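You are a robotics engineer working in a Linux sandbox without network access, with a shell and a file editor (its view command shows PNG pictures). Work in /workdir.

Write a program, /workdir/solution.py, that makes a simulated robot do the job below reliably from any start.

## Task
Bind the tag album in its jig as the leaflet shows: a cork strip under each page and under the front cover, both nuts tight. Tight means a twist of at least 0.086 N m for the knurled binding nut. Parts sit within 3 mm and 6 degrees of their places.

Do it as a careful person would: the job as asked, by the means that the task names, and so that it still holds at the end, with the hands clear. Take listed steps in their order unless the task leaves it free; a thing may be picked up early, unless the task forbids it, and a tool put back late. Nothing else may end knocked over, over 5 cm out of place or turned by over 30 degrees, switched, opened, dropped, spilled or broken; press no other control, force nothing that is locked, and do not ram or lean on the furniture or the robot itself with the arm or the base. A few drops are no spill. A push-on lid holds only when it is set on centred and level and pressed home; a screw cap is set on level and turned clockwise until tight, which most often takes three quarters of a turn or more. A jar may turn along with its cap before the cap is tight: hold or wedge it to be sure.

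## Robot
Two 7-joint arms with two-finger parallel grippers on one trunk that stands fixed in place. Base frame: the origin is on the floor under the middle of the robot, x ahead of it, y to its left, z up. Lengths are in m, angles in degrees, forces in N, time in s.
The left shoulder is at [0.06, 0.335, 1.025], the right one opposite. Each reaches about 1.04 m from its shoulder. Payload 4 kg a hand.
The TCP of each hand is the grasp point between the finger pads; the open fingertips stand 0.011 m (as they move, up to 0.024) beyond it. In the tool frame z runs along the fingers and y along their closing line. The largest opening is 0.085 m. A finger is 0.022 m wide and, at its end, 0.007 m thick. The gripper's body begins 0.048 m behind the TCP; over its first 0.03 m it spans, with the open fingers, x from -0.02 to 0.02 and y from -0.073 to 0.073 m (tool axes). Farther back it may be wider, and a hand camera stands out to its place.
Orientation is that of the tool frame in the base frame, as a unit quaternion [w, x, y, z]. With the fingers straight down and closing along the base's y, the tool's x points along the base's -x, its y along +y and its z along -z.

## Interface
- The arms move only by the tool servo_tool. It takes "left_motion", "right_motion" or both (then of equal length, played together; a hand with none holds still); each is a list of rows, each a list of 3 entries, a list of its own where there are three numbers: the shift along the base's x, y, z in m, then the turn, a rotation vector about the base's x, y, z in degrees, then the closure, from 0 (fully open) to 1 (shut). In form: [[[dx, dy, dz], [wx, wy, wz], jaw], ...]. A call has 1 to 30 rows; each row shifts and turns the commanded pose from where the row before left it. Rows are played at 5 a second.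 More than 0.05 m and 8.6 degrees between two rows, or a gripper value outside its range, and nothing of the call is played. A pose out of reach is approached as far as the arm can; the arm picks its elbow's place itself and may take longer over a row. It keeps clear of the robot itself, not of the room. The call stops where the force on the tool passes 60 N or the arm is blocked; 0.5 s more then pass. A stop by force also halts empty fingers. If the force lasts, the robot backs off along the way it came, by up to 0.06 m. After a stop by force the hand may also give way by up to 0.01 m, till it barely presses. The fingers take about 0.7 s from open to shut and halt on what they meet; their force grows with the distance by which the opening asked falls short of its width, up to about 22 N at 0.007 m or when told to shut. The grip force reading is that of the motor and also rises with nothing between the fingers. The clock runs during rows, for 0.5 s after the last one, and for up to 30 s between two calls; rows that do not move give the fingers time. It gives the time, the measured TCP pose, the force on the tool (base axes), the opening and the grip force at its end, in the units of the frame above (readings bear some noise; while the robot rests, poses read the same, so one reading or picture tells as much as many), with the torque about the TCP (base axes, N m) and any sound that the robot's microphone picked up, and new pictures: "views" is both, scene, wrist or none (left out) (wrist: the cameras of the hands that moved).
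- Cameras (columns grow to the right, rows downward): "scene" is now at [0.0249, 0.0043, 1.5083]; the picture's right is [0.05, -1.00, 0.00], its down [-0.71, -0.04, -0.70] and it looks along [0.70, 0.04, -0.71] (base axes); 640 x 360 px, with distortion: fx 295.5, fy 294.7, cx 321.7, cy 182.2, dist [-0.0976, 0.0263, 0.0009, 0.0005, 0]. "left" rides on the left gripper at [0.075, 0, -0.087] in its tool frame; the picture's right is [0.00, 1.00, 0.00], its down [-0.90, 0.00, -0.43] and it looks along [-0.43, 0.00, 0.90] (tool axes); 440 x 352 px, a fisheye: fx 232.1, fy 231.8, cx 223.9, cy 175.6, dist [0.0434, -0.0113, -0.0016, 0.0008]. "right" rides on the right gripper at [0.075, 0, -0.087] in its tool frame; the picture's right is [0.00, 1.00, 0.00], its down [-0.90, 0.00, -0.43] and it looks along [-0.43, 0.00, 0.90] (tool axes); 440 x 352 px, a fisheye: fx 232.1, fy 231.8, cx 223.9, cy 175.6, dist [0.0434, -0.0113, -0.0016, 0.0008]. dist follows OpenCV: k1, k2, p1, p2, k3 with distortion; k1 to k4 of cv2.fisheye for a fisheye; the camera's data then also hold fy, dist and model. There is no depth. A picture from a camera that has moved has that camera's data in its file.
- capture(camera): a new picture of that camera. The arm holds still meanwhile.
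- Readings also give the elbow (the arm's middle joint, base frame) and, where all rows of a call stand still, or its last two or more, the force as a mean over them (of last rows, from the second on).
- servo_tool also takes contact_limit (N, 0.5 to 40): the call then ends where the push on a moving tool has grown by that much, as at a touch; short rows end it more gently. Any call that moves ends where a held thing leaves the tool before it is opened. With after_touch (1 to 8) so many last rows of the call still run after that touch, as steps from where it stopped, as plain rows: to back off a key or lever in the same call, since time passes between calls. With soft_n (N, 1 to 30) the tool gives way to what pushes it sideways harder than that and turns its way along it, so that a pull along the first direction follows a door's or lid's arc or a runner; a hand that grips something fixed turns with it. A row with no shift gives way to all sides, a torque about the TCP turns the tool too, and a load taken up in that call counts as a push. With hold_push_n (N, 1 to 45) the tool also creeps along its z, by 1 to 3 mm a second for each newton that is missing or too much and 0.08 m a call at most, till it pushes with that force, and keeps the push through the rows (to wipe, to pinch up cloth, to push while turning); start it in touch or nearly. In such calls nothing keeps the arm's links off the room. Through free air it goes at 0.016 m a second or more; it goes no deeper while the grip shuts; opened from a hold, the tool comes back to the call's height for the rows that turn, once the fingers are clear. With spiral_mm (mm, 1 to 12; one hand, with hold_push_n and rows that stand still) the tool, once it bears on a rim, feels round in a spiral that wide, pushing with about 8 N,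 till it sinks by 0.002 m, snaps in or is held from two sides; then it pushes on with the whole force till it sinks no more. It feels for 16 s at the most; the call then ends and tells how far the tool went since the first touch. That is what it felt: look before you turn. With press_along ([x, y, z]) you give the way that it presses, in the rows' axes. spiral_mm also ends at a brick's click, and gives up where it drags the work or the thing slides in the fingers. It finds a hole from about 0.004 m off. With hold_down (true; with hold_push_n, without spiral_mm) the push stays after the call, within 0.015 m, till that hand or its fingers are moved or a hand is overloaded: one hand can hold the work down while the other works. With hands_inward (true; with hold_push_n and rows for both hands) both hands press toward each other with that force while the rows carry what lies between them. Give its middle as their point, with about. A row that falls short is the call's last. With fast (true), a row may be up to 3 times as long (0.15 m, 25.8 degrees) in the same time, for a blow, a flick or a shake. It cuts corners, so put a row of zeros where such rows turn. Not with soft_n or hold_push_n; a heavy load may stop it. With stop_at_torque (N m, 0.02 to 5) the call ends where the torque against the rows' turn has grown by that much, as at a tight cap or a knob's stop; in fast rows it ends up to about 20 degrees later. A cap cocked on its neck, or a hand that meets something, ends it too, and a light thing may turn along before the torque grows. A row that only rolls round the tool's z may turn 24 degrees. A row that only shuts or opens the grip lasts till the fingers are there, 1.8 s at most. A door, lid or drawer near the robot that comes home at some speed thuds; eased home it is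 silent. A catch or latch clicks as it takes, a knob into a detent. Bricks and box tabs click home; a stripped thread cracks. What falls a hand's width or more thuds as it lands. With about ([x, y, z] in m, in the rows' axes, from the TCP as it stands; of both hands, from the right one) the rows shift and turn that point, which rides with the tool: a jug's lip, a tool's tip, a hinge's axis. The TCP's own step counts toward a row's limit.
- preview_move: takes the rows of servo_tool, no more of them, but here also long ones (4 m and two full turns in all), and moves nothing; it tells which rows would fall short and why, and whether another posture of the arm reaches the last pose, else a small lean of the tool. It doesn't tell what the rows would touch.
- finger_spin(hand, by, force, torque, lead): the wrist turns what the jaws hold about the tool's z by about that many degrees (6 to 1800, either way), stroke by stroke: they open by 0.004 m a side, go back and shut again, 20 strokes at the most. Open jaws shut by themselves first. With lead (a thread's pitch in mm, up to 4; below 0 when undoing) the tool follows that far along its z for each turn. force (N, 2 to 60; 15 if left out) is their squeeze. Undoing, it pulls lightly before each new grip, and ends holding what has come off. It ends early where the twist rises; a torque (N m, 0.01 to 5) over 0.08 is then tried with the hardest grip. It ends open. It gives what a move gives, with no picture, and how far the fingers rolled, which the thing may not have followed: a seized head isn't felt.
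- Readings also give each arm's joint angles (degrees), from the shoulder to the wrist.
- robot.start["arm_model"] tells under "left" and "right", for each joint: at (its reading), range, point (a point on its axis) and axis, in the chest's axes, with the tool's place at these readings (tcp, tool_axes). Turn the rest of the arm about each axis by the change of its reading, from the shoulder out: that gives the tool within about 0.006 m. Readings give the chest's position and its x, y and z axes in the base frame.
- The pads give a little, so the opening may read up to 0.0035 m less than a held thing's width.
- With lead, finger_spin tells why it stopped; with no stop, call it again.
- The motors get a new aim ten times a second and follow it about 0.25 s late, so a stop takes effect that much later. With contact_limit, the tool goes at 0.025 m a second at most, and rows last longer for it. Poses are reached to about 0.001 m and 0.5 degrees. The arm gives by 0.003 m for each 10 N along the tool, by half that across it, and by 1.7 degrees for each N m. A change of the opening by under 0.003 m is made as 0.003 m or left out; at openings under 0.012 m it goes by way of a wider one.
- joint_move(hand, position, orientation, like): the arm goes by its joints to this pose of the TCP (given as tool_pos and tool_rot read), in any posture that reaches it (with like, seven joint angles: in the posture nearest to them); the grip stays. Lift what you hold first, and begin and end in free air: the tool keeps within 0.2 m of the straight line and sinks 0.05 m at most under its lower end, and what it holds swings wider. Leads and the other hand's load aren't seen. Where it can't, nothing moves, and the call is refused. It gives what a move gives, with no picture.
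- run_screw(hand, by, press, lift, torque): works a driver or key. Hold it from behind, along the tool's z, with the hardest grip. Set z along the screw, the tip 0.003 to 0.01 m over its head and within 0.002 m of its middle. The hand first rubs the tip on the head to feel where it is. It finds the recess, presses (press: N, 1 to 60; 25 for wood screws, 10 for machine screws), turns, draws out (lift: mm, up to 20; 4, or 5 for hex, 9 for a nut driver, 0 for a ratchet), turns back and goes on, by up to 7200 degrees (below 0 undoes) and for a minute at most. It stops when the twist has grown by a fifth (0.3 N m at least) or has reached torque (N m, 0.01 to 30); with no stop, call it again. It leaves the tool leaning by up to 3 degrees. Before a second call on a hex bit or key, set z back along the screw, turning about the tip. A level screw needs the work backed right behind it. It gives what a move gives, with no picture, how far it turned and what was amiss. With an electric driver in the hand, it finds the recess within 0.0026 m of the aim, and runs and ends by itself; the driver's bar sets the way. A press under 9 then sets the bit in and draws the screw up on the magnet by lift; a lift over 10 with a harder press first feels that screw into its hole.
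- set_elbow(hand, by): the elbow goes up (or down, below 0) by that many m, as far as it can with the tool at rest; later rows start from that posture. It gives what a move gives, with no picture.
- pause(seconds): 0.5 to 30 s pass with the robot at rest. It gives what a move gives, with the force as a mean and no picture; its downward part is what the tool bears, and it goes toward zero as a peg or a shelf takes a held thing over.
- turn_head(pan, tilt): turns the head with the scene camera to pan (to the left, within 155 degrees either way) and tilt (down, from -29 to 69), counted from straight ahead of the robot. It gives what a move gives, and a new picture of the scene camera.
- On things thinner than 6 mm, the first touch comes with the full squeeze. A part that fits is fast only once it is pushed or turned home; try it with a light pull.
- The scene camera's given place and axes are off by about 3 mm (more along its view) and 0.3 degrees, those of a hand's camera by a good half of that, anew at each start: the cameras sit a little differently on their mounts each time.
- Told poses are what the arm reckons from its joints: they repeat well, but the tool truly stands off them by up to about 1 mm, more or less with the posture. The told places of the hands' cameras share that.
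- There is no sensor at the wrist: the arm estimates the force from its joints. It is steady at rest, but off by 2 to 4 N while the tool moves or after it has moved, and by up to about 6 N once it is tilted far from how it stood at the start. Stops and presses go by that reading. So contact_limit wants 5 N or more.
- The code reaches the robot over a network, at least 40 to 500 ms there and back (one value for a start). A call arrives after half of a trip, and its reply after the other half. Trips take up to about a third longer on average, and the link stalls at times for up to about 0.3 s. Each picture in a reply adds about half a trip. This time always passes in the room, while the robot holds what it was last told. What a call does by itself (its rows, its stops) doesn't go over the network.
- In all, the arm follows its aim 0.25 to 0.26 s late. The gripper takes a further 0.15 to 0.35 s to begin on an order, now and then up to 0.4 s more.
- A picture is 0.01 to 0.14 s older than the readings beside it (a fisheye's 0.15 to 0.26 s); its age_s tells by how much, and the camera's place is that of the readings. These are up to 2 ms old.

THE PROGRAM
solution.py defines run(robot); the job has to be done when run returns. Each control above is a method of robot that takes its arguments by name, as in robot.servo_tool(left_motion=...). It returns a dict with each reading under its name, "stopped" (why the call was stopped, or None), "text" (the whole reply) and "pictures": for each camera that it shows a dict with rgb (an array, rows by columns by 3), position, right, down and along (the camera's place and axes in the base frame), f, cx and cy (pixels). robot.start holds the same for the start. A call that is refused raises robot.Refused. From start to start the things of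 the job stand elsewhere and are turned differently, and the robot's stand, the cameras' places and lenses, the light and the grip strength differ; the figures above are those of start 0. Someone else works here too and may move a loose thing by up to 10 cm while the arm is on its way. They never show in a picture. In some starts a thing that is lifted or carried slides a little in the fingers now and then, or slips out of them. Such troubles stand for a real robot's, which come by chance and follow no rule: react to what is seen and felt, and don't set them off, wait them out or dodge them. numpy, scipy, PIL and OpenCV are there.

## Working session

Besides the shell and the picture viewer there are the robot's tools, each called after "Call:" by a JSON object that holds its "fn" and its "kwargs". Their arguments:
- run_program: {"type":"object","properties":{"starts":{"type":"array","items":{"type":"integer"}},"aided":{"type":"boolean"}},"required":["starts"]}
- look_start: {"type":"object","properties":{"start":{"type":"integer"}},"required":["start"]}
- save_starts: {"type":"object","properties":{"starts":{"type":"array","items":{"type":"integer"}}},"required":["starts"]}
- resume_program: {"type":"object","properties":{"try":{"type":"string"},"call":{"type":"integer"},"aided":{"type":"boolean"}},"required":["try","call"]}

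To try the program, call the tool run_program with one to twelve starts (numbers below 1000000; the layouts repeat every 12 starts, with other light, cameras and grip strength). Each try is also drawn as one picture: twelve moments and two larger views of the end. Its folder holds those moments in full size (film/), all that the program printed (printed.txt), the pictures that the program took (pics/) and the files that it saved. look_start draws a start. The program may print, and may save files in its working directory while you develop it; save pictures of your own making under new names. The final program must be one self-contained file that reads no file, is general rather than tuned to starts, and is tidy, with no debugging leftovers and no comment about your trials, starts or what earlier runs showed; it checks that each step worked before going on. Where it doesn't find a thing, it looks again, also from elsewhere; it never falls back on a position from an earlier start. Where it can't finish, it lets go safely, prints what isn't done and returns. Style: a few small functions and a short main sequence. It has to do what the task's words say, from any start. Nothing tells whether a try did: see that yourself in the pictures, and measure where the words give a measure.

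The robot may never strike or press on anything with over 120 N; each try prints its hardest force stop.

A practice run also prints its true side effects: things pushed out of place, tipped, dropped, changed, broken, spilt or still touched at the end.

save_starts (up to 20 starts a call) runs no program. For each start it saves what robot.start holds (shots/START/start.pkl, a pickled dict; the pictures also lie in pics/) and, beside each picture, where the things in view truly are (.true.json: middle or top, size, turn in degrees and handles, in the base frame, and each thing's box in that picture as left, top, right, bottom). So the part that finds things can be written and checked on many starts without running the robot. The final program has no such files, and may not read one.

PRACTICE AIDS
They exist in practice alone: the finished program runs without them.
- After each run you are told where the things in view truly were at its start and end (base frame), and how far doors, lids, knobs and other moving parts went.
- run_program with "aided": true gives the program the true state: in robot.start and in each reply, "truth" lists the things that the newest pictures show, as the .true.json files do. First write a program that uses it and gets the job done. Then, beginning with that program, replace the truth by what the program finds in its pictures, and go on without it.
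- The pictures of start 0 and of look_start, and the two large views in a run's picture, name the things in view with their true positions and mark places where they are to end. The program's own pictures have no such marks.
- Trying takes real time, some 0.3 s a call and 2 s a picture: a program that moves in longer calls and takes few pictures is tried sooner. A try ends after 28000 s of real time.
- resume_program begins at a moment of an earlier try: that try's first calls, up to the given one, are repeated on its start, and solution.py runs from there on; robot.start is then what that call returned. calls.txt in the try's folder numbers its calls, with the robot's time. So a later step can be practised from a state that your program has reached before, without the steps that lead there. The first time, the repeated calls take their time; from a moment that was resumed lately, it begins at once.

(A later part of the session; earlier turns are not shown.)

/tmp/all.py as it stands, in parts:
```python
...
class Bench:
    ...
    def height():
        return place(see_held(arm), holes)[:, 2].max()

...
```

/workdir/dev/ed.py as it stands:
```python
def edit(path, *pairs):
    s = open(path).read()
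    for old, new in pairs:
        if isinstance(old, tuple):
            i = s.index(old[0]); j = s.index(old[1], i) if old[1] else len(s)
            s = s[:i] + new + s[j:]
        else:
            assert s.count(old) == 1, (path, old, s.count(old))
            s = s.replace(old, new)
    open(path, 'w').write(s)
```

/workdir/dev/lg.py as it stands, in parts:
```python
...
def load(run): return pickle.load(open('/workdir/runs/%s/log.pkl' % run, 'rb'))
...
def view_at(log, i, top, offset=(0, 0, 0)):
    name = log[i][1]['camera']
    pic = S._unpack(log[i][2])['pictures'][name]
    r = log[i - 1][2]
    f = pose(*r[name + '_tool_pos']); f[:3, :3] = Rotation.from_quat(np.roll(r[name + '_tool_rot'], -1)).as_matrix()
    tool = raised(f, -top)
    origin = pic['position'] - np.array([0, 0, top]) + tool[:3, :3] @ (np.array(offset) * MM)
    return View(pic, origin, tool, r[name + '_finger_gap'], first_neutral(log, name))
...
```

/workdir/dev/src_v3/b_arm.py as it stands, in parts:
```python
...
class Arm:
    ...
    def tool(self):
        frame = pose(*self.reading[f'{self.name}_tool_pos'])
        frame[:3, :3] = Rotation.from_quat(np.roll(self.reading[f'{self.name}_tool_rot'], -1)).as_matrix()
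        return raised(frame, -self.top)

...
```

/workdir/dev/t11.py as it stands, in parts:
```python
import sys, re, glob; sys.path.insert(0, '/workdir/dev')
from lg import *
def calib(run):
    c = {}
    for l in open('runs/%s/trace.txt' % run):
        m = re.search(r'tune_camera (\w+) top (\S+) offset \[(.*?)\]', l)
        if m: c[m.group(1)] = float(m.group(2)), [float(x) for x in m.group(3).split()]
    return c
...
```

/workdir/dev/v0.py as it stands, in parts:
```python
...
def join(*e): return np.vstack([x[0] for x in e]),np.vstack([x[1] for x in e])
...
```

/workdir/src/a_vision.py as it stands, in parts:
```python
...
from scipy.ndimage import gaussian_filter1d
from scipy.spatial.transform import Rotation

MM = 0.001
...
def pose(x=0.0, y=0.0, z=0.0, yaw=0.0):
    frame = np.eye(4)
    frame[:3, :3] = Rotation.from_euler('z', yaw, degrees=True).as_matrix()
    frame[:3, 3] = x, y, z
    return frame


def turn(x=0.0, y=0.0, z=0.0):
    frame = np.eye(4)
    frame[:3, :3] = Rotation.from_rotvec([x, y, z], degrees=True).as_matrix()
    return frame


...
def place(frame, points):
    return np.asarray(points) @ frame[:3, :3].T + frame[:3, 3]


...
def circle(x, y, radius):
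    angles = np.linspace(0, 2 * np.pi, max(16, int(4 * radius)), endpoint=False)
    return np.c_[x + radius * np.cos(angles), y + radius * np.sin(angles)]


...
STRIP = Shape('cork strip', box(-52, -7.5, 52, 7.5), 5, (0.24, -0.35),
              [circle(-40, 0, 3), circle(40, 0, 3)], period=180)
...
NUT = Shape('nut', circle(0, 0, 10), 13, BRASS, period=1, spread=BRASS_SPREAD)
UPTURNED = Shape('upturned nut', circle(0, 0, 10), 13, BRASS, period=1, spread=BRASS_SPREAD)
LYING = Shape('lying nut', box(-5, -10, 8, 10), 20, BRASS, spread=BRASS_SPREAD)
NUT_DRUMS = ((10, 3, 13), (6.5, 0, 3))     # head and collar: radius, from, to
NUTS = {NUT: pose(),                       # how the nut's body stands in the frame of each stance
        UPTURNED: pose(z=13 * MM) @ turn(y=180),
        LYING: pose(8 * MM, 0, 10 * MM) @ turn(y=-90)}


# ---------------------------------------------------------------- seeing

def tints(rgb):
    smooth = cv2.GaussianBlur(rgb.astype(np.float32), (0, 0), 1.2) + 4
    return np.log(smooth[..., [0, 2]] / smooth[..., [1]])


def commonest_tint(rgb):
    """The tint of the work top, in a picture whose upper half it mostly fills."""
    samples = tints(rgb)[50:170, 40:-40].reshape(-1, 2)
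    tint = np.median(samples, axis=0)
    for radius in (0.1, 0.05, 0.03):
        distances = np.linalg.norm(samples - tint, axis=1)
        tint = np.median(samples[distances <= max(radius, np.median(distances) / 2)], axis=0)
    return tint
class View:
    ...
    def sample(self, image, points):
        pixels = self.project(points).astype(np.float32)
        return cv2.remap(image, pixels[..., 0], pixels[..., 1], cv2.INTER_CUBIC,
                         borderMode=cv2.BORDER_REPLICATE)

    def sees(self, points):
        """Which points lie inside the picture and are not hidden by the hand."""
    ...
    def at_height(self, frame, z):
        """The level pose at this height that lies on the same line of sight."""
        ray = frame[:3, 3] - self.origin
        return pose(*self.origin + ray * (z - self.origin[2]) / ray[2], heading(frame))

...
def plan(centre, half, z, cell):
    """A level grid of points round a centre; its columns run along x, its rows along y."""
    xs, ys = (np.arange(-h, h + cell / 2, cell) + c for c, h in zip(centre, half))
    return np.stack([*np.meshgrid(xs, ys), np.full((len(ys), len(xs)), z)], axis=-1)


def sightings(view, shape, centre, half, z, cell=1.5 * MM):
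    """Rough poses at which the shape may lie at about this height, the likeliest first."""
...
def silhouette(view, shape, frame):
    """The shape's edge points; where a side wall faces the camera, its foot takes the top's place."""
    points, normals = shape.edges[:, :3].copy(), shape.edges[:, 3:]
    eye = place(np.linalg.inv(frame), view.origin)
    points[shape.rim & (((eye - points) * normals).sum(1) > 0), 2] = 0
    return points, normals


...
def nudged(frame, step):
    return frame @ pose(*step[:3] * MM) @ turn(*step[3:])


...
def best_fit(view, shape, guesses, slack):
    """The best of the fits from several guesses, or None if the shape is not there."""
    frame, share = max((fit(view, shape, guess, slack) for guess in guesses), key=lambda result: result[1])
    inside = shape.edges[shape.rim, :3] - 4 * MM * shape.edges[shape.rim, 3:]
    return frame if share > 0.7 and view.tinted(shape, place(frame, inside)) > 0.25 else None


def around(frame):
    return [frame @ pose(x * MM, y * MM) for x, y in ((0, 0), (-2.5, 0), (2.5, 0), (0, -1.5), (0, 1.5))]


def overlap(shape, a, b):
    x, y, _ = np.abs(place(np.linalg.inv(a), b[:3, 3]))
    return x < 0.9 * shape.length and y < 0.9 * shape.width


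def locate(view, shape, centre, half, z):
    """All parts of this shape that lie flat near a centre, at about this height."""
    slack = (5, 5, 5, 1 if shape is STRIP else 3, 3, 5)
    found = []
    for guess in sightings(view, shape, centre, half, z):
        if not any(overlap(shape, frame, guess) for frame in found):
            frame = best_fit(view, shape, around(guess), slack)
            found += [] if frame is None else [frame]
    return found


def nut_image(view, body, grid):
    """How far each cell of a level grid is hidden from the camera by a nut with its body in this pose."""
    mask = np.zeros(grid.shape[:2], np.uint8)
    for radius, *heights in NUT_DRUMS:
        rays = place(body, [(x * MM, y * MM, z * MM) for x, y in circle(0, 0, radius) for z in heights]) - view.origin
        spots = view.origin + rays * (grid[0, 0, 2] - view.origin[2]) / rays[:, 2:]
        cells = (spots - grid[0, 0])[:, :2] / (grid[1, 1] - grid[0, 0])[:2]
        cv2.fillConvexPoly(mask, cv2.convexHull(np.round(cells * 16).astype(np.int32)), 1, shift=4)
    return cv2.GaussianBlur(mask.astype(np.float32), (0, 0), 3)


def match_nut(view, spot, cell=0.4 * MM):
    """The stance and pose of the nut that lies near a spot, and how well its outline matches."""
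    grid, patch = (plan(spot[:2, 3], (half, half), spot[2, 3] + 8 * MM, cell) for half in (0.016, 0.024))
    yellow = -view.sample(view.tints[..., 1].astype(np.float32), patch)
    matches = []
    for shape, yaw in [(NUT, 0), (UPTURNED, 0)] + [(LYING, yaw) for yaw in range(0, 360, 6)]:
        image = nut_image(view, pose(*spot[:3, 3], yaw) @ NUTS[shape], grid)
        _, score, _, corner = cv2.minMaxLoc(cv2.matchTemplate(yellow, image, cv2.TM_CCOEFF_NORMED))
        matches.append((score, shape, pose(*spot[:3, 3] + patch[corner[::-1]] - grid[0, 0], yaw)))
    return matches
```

View /workdir/pics/nuts.png

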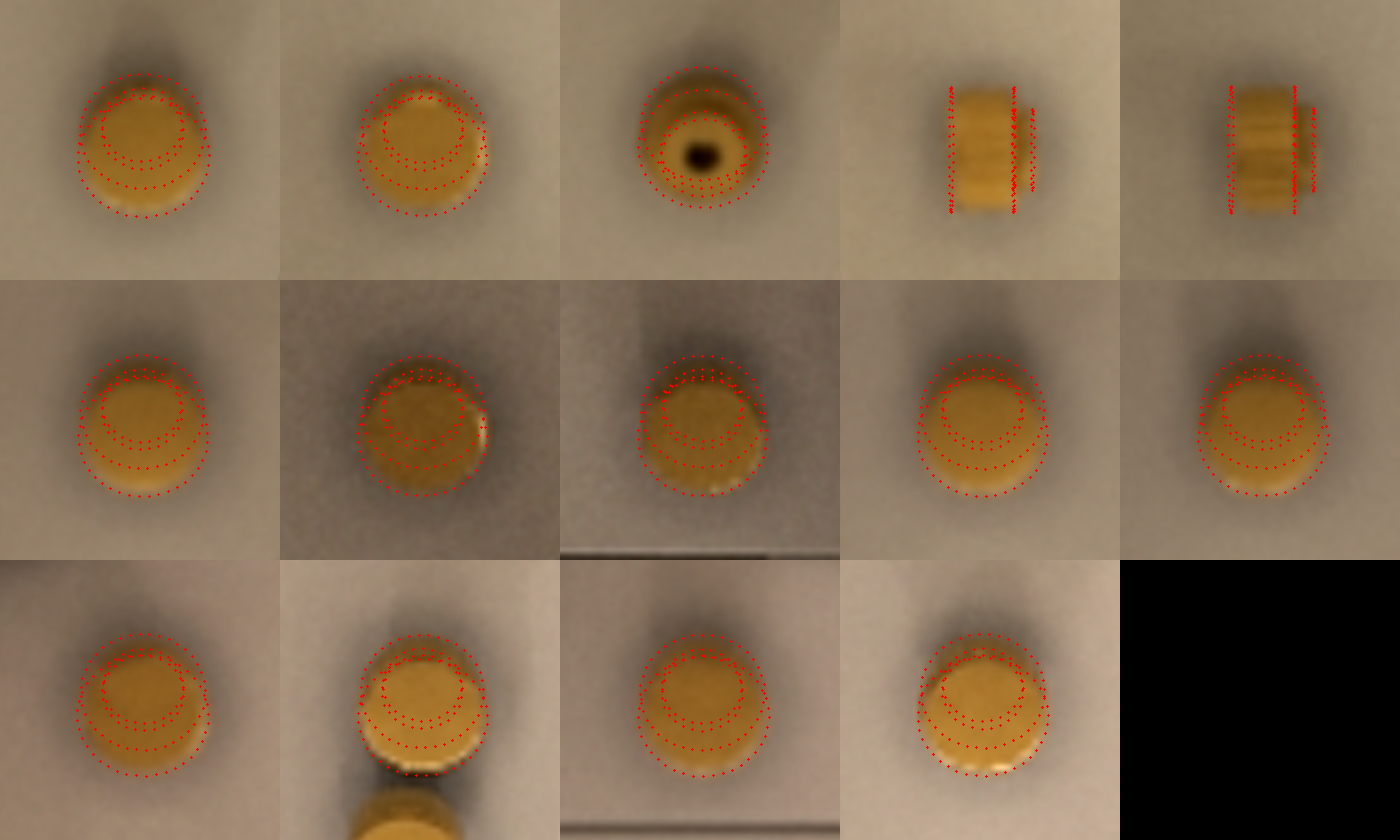

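```bash
cd /workdir && python3 -c "import scipy; print(scipy.__version__)" && nproc && cat > /tmp/e1.py <<'EOF'
import sys; sys.path.insert(0, '/workdir/dev')
from ed import edit
edit('/workdir/src/a_vision.py',
("from scipy.spatial", "from scipy.optimize import differential_evolution\nfrom scipy.spatial"),
("NUT_DRUMS = ((10, 3, 13), (6.5, 0, 3))     # head and collar: radius, from, to",
 "NUT_DRUMS = ((9.6, 3.5, 12.5), (6.2, 0.3, 3.5))     # head and collar: radius, from, to"),
("""        LYING: pose(8 * MM, 0, 10 * MM) @ turn(y=-90)}
""", """        LYING: pose(8 * MM, 0, 10 * MM) @ turn(y=-90)}


class Part:
    \"\"\"A loose part, and the pose in which it was last seen.\"\"\"

    def __init__(self, shape, frame):
        self.shape, self.frame = shape, frame

    @property
    def kind(self):
        return NUT if self.shape in NUTS else self.shape

    def rim(self, frame=None):
        \"\"\"Points round its underside.\"\"\"
        return place(self.frame if frame is None else frame, self.shape.edges[self.shape.rim, :3] * [1, 1, 0])
"""),
(("def locate(", "def nut_image("), '''def slanted(view, shape, guess):
    """The pose near a guess, at any height and slant, in which the shape's tint best fills its outline."""
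    points, normals = (each[shape.rim][::3] for each in silhouette(view, shape, guess))
    bands = np.array([points + by * MM * normals for by in (-5, -2, 2, 5)])
    likeness = view.likeness(shape)

    def frame_at(step):
        return nudged(view.at_height(guess, step[2] * MM), step * [1, 1, 0, 1, 1, 1])

    def cost(step):
        world = place(frame_at(step), bands)
        sunk = max(0, -world[0, :, 2].min() - 2 * MM)
        return (view.sample(likeness, world) * view.sees(world)).mean(1) @ [-1, -1, 1, 1] + 50 * sunk

    roll = 3 if shape is STRIP else 35
    limits = [(-25, 25), (-15, 15), (0, 58), (-roll, roll), (-35, 35), (-20, 20)]
    return frame_at(differential_evolution(cost, limits, seed=0, popsize=10, maxiter=60, polish=False).x)


def match_card(view, shape, guess, any_slant):
    """The page or strip that lies near a guess, or None."""
    slack = (5, 5, 5, 1 if shape is STRIP else 3, 3, 5)
    frame = best_fit(view, shape, around(guess), slack)
    if frame is None and any_slant:
        frame = slanted(view, shape, guess)
        frame = best_fit(view, shape, around(frame) + around(frame @ pose(yaw=180)), slack)
    return None if frame is None else Part(shape, frame)


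'''),
(("def match_nut(", ""), '''def match_nut(view, spot, cell=0.4 * MM):
    """The nut that lies near a spot, in the stance whose outline matches best, or None."""
    grid, patch = (plan(spot[:2, 3], (half, half), spot[2, 3] + 8 * MM, cell) for half in (0.016, 0.024))
    yellow = np.clip(-view.sample(view.tints[..., 1].astype(np.float32), patch), YLO, YHI)

    def match(shape, yaw=0):
        image = nut_image(view, pose(*spot[:3, 3], yaw) @ NUTS[shape], grid)
        _, score, _, corner = cv2.minMaxLoc(cv2.matchTemplate(yellow, image, cv2.TM_CCOEFF_NORMED))
        return score, Part(shape, pose(*spot[:3, 3] + patch[corner[::-1]] - grid[0, 0], yaw))

    def grey(nut, radius):
        ring = np.c_[circle(0, 0, radius), np.zeros(len(circle(0, 0, radius)))] * MM
        return view.sample(view.colours[..., 0], place(nut.frame @ NUTS[UPTURNED], ring)[None]).mean()

    score, nut = match(UPTURNED)
    hole = grey(nut, 1) / grey(nut, 4.5)
    if hole > 0.6:
        score, nut = match(NUT)
    lying_score, lying = max((match(LYING, yaw) for yaw in range(0, 360, 6)), key=lambda result: result[0])
    view.debug = score, lying_score, hole, nut, lying
    if max(score, lying_score) < 0.8:
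        return None
    return lying if lying_score > score + 0.03 else nut

YLO, YHI = 0.3, 0.7


def locate(view, shape, centre, half, z, any_slant=False):
    """All parts of this kind that lie near a centre, at about this height."""
    found = []
    for guess in sightings(view, shape, centre, half, z):
        if not any(overlap(shape, part.frame, guess) for part in found):
            part = match_nut(view, guess) if shape is NUT else match_card(view, shape, guess, any_slant)
            found += [] if part is None else [part]
    return found
'''))
EOF
python3 /tmp/e1.py && dev/build.sh "" && cat > dev/t11b.py <<'EOF'
import sys, re, glob; sys.path.insert(0, '/workdir/dev')
from lg import *
from t11 import calib
from multiprocessing import Pool
def work(run):
    out = []
    log = load(run); c = calib(run)
    for i, e in enumerate(log):
        if e[0] != 'capture' or e[1]['camera'] not in c: continue
        v = view_at(log, i, *c[e[1]['camera']])
        for t in e[2]['truth']:
            if 'nut' not in t['name'] or t['centre'][2] > .812: continue
            d = np.linalg.norm(np.array(t['centre'][:2]) - v.tool[:2, 3])
            if d > .012 or v.tool[2, 3] > .1: continue
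            row = '%s %d t%d' % (run, i, t['tilt'])
            for S.YLO, S.YHI in ((-1, 2), (0.1, 0.7), (0.3, 0.7), (0.38, 0.6)):
                p = match_nut(v, pose(t['centre'][0] + .003, t['centre'][1] - .002, 0))
                s, ls, hole, nut, ly = v.debug
                err = np.round(v.tool[:2, :2].T @ (p.frame[:2, 3] - t['centre'][:2]) / MM, 1)
                row += ' | %.3f %.3f %s' % (s, ls - s, err)
            out.append(row + ' h%.2f' % hole)
    return out
with Pool(4) as p:
    for o in p.map(work, sys.argv[1:]): print('\n'.join(o))
EOF
python3 dev/t11b.py 014_start23 014_start20 014_start19 014_start21 014_start16 014_start22
```

```text
1.16.1
2
014_start23 54 t0 | 0.978 -0.005 [-0.6 -0.2] | 0.970 0.000 [-0.6 -0.2] | 0.917 0.038 [ 0.9 -1. ] | 0.906 0.037 [ 0.9 -1. ] h0.99
014_start23 80 t0 | 0.975 0.002 [-0.2  0.1] | 0.978 -0.002 [-0.2  0.1] | 0.928 0.028 [-0.2  0.1] | 0.916 0.027 [-0.2  0.1] h1.00
014_start23 102 t180 | 0.956 0.006 [-0.5 -0.3] | 0.961 0.007 [-0.5 -0.3] | 0.908 0.035 [ 2.1 -1.6] | 0.897 0.034 [ 2.1 -1.6] h0.14
014_start23 117 t90 | 0.858 0.131 [ 0.3 -1.5] | 0.847 0.142 [ 0.3 -1.5] | 0.768 0.183 [ 0.3 -1.5] | 0.755 0.184 [ 0.3 -1.5] h0.98
014_start23 135 t90 | 0.853 0.135 [ 0.3 -1.5] | 0.846 0.143 [ 0.3 -1.5] | 0.770 0.182 [ 0.3 -1.5] | 0.758 0.182 [ 0.3 -1.5] h0.94
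014_start20 54 t0 | 0.976 -0.001 [-1.3  0.2] | 0.970 0.003 [-1.3  0.2] | 0.912 0.041 [ 0.  -0.4] | 0.900 0.041 [ 0.  -0.4] h0.99
014_start20 80 t0 | 0.979 -0.002 [-0.  -0.4] | 0.984 -0.011 [ 0.3 -0.6] | 0.944 0.014 [ 0.3 -0.6] | 0.933 0.012 [ 0.3 -0.6] h0.98
014_start20 425 t0 | 0.979 -0.004 [0.6 0. ] | 0.975 -0.004 [0.6 0. ] | 0.931 0.026 [0.6 0. ] | 0.920 0.024 [0.6 0. ] h0.99
014_start20 457 t0 | 0.975 -0.003 [-0.3  0.3] | 0.963 0.006 [-0.3  0.3] | 0.902 0.048 [ 0.8 -0.6] | 0.890 0.047 [ 0.8 -0.6] h0.99
014_start20 495 t0 | 0.976 -0.003 [-0.8  0.6] | 0.966 0.003 [-0.8  0.6] | 0.908 0.044 [ 0.4 -0.7] | 0.896 0.043 [ 0.4 -0.7] h0.99
014_start19 53 t0 | 0.978 -0.002 [-0.  -0.4] | 0.979 -0.005 [-0.  -0.4] | 0.928 0.025 [-0.  -0.4] | 0.917 0.023 [-0.  -0.4] h0.99
014_start19 68 t0 | 0.970 -0.007 [0.5 0.5] | 0.966 -0.001 [0.5 0.5] | 0.931 0.030 [ 1.6 -0.4] | 0.922 0.029 [0.5 0.5] h1.00
014_start19 313 t0 | 0.976 -0.005 [-0.2 -0.4] | 0.970 -0.003 [-0.2 -0.4] | 0.914 0.038 [ 1.  -1.6] | 0.902 0.037 [ 1.  -1.6] h0.99
014_start19 345 t0 | 0.983 -0.008 [ 0.3 -0.3] | 0.970 0.002 [ 0.3 -0.3] | 0.918 0.036 [ 1.7 -0.8] | 0.908 0.035 [ 1.7 -0.8] h1.00
014_start21 54 t0 | 0.983 -0.003 [-0.8 -1.4] | 0.978 -0.002 [-0.8 -1.4] | 0.933 0.022 [-0.8 -1.4] | 0.923 0.020 [-0.8 -1.4] h0.99
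014_start21 69 t0 | 0.984 -0.008 [-0.4  0.9] | 0.976 -0.005 [-0.4  0.9] | 0.931 0.025 [-0.4  0.9] | 0.920 0.023 [-0.4  0.9] h0.99
014_start21 352 t0 | 0.973 0.004 [0.6 0.6] | 0.972 0.002 [0.6 0.6] | 0.926 0.030 [0.6 0.6] | 0.915 0.029 [0.6 0.6] h1.00
014_start21 384 t0 | 0.983 -0.006 [-1.1 -1.1] | 0.978 -0.005 [-1.1 -1.1] | 0.931 0.026 [-1.1 -1.1] | 0.921 0.025 [-1.1 -1.1] h0.99
014_start16 53 t0 | 0.972 0.006 [0.9 0.4] | 0.976 0.003 [0.9 0.4] | 0.922 0.035 [2.2 1. ] | 0.910 0.034 [2.2 1. ] h1.00
014_start16 68 t0 | 0.977 -0.002 [0.8 2.3] | 0.972 -0.000 [0.8 2.3] | 0.920 0.036 [2.3 3.1] | 0.909 0.034 [2.3 3.1] h0.99
014_start16 342 t0 | 0.964 0.012 [ 0.9 -0.4] | 0.964 0.011 [ 0.9 -0.4] | 0.908 0.045 [1.9 0.7] | 0.896 0.045 [1.9 0.7] h0.99
014_start16 374 t0 | 0.968 0.007 [2.6 0.9] | 0.961 0.009 [2.6 0.9] | 0.905 0.045 [3.5 1.7] | 0.894 0.044 [3.5 1.7] h1.00
014_start22 54 t0 | 0.981 -0.003 [ 0.3 -0.3] | 0.976 0.000 [ 0.3 -0.3] | 0.925 0.034 [ 1.7 -0.8] | 0.914 0.033 [ 1.7 -0.8] h0.99
014_start22 69 t0 | 0.980 0.001 [0.4 0.2] | 0.983 -0.004 [0.4 0.2] | 0.938 0.021 [0.4 0.2] | 0.927 0.020 [0.4 0.2] h1.00
014_start22 309 t0 | 0.981 -0.007 [0.9 0.6] | 0.974 -0.004 [0.9 0.6] | 0.923 0.032 [ 2.3 -0.2] | 0.913 0.030 [ 2.3 -0.2] h0.99
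014_start22 341 t0 | 0.978 -0.002 [ 0.1 -0.7] | 0.973 -0.001 [ 0.1 -0.7] | 0.922 0.032 [1.6 0.1] | 0.911 0.031 [1.6 0.1] h0.99
```

```bash
cd /workdir && grep -h "close_in nut\|nut_offset\|tune_camera" runs/014_start16/trace.txt runs/014_start21/trace.txt | cut -c1-130; grep -h "nut_offset" runs/014*/trace.txt | awk '{printf "%s ", $4}'; echo; grep -h "set_down" runs/01[234]*/trace.txt | wc -l;  grep -h "close_in" runs/01[234]*/trace.txt | grep -v nut | sed 's/.*tool//' | awk '{print $5}' | sort | uniq -c
```

```text
#33 70s tune_camera right top 0.8017 offset [ 0.16  0.58 -0.91] jig [725.8 -41.8 0.0 y-89.97 t0.00] true 725 -40 17 y-90 t0
#49 100s tune_camera left top 0.8013 offset [-1.98 -0.03  3.85] jig [725.2 -40.9 0.0 y-90.03 t0.00] true 725 -40 17 y-90 t0
#53 108s close_in nut [647.2 10.3 0.0 y0.00 t0.00] true 647 11 0 y-88 t0 tool [647.2 10.3 26.4 y150.00 t0.00]
#68 131s close_in nut [647.9 -30.0 0.0 y0.00 t0.00] true 647 -28 0 y-38 t0 tool [647.9 -30.0 26.4 y-165.00 t0.00]
#101 185s tune_camera left top 0.8013 offset [-1.97 -0.04  4.12] jig [645.6 -13.1 0.0 y-89.78 t0.00] true 646 -13 17 y-90 t0
#109 202s tune_camera right top 0.8017 offset [ 0.17  0.64 -0.83] jig [646.4 -14.2 0.0 y-89.83 t0.00] true 646 -13 17 y-90 t0
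#342 571s close_in nut [614.3 97.6 0.0 y0.00 t0.00] true 614 98 0 y-88 t0 tool [614.3 97.6 26.4 y105.00 t0.00]
#350 582s nut_offset 0.10
#374 812s close_in nut [609.3 -132.7 0.0 y0.00 t0.00] true 608 -131 0 y-37 t0 tool [609.3 -132.7 26.4 y150.00 t0.00]
#382 826s nut_offset 1.00
#33 68s tune_camera right top 0.8004 offset [ 0.5  -0.16 -0.71] jig [673.4 10.6 0.0 y-90.06 t0.00] true 675 10 17 y-90 t0
#49 96s tune_camera left top 0.8006 offset [-1.96  1.47  3.24] jig [674.5 9.9 0.0 y-90.22 t0.00] true 675 10 17 y-90 t0
#54 106s close_in nut [586.1 -21.4 0.0 y0.00 t0.00] true 588 -22 0 y123 t0 tool [586.1 -21.4 26.4 y-150.00 t0.00]
#69 126s close_in nut [595.1 44.4 0.0 y0.00 t0.00] true 596 45 0 y40 t0 tool [595.1 44.4 26.4 y165.00 t0.00]
#101 175s tune_camera left top 0.8006 offset [-1.96  1.5   3.22] jig [638.7 7.1 0.0 y-89.65 t0.00] true 639 8 17 y-89 t0
#109 190s tune_camera right top 0.8004 offset [ 0.27 -0.13 -0.62] jig [637.6 8.2 0.0 y-89.41 t0.00] true 639 8 17 y-89 t0
#352 537s close_in nut [558.7 108.4 0.0 y0.00 t0.00] true 559 109 0 y40 t0 tool [558.7 108.4 26.4 y120.00 t0.00]
#360 549s nut_offset -0.30
#384 776s close_in nut [553.1 -31.4 0.0 y0.00 t0.00] true 555 -32 0 y123 t0 tool [553.1 -31.4 26.4 y-165.00 t0.00]
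#392 788s nut_offset -1.50
-1.00 0.10 0.10 1.00 0.30 0.00 -1.30 0.90 1.60 -0.60 -0.30 -1.50 -0.40 -1.00 
28
     64 t0.00]
      1 t0.14]
      1 t0.45]
      1 t0.59]
      1 t1.90]
```

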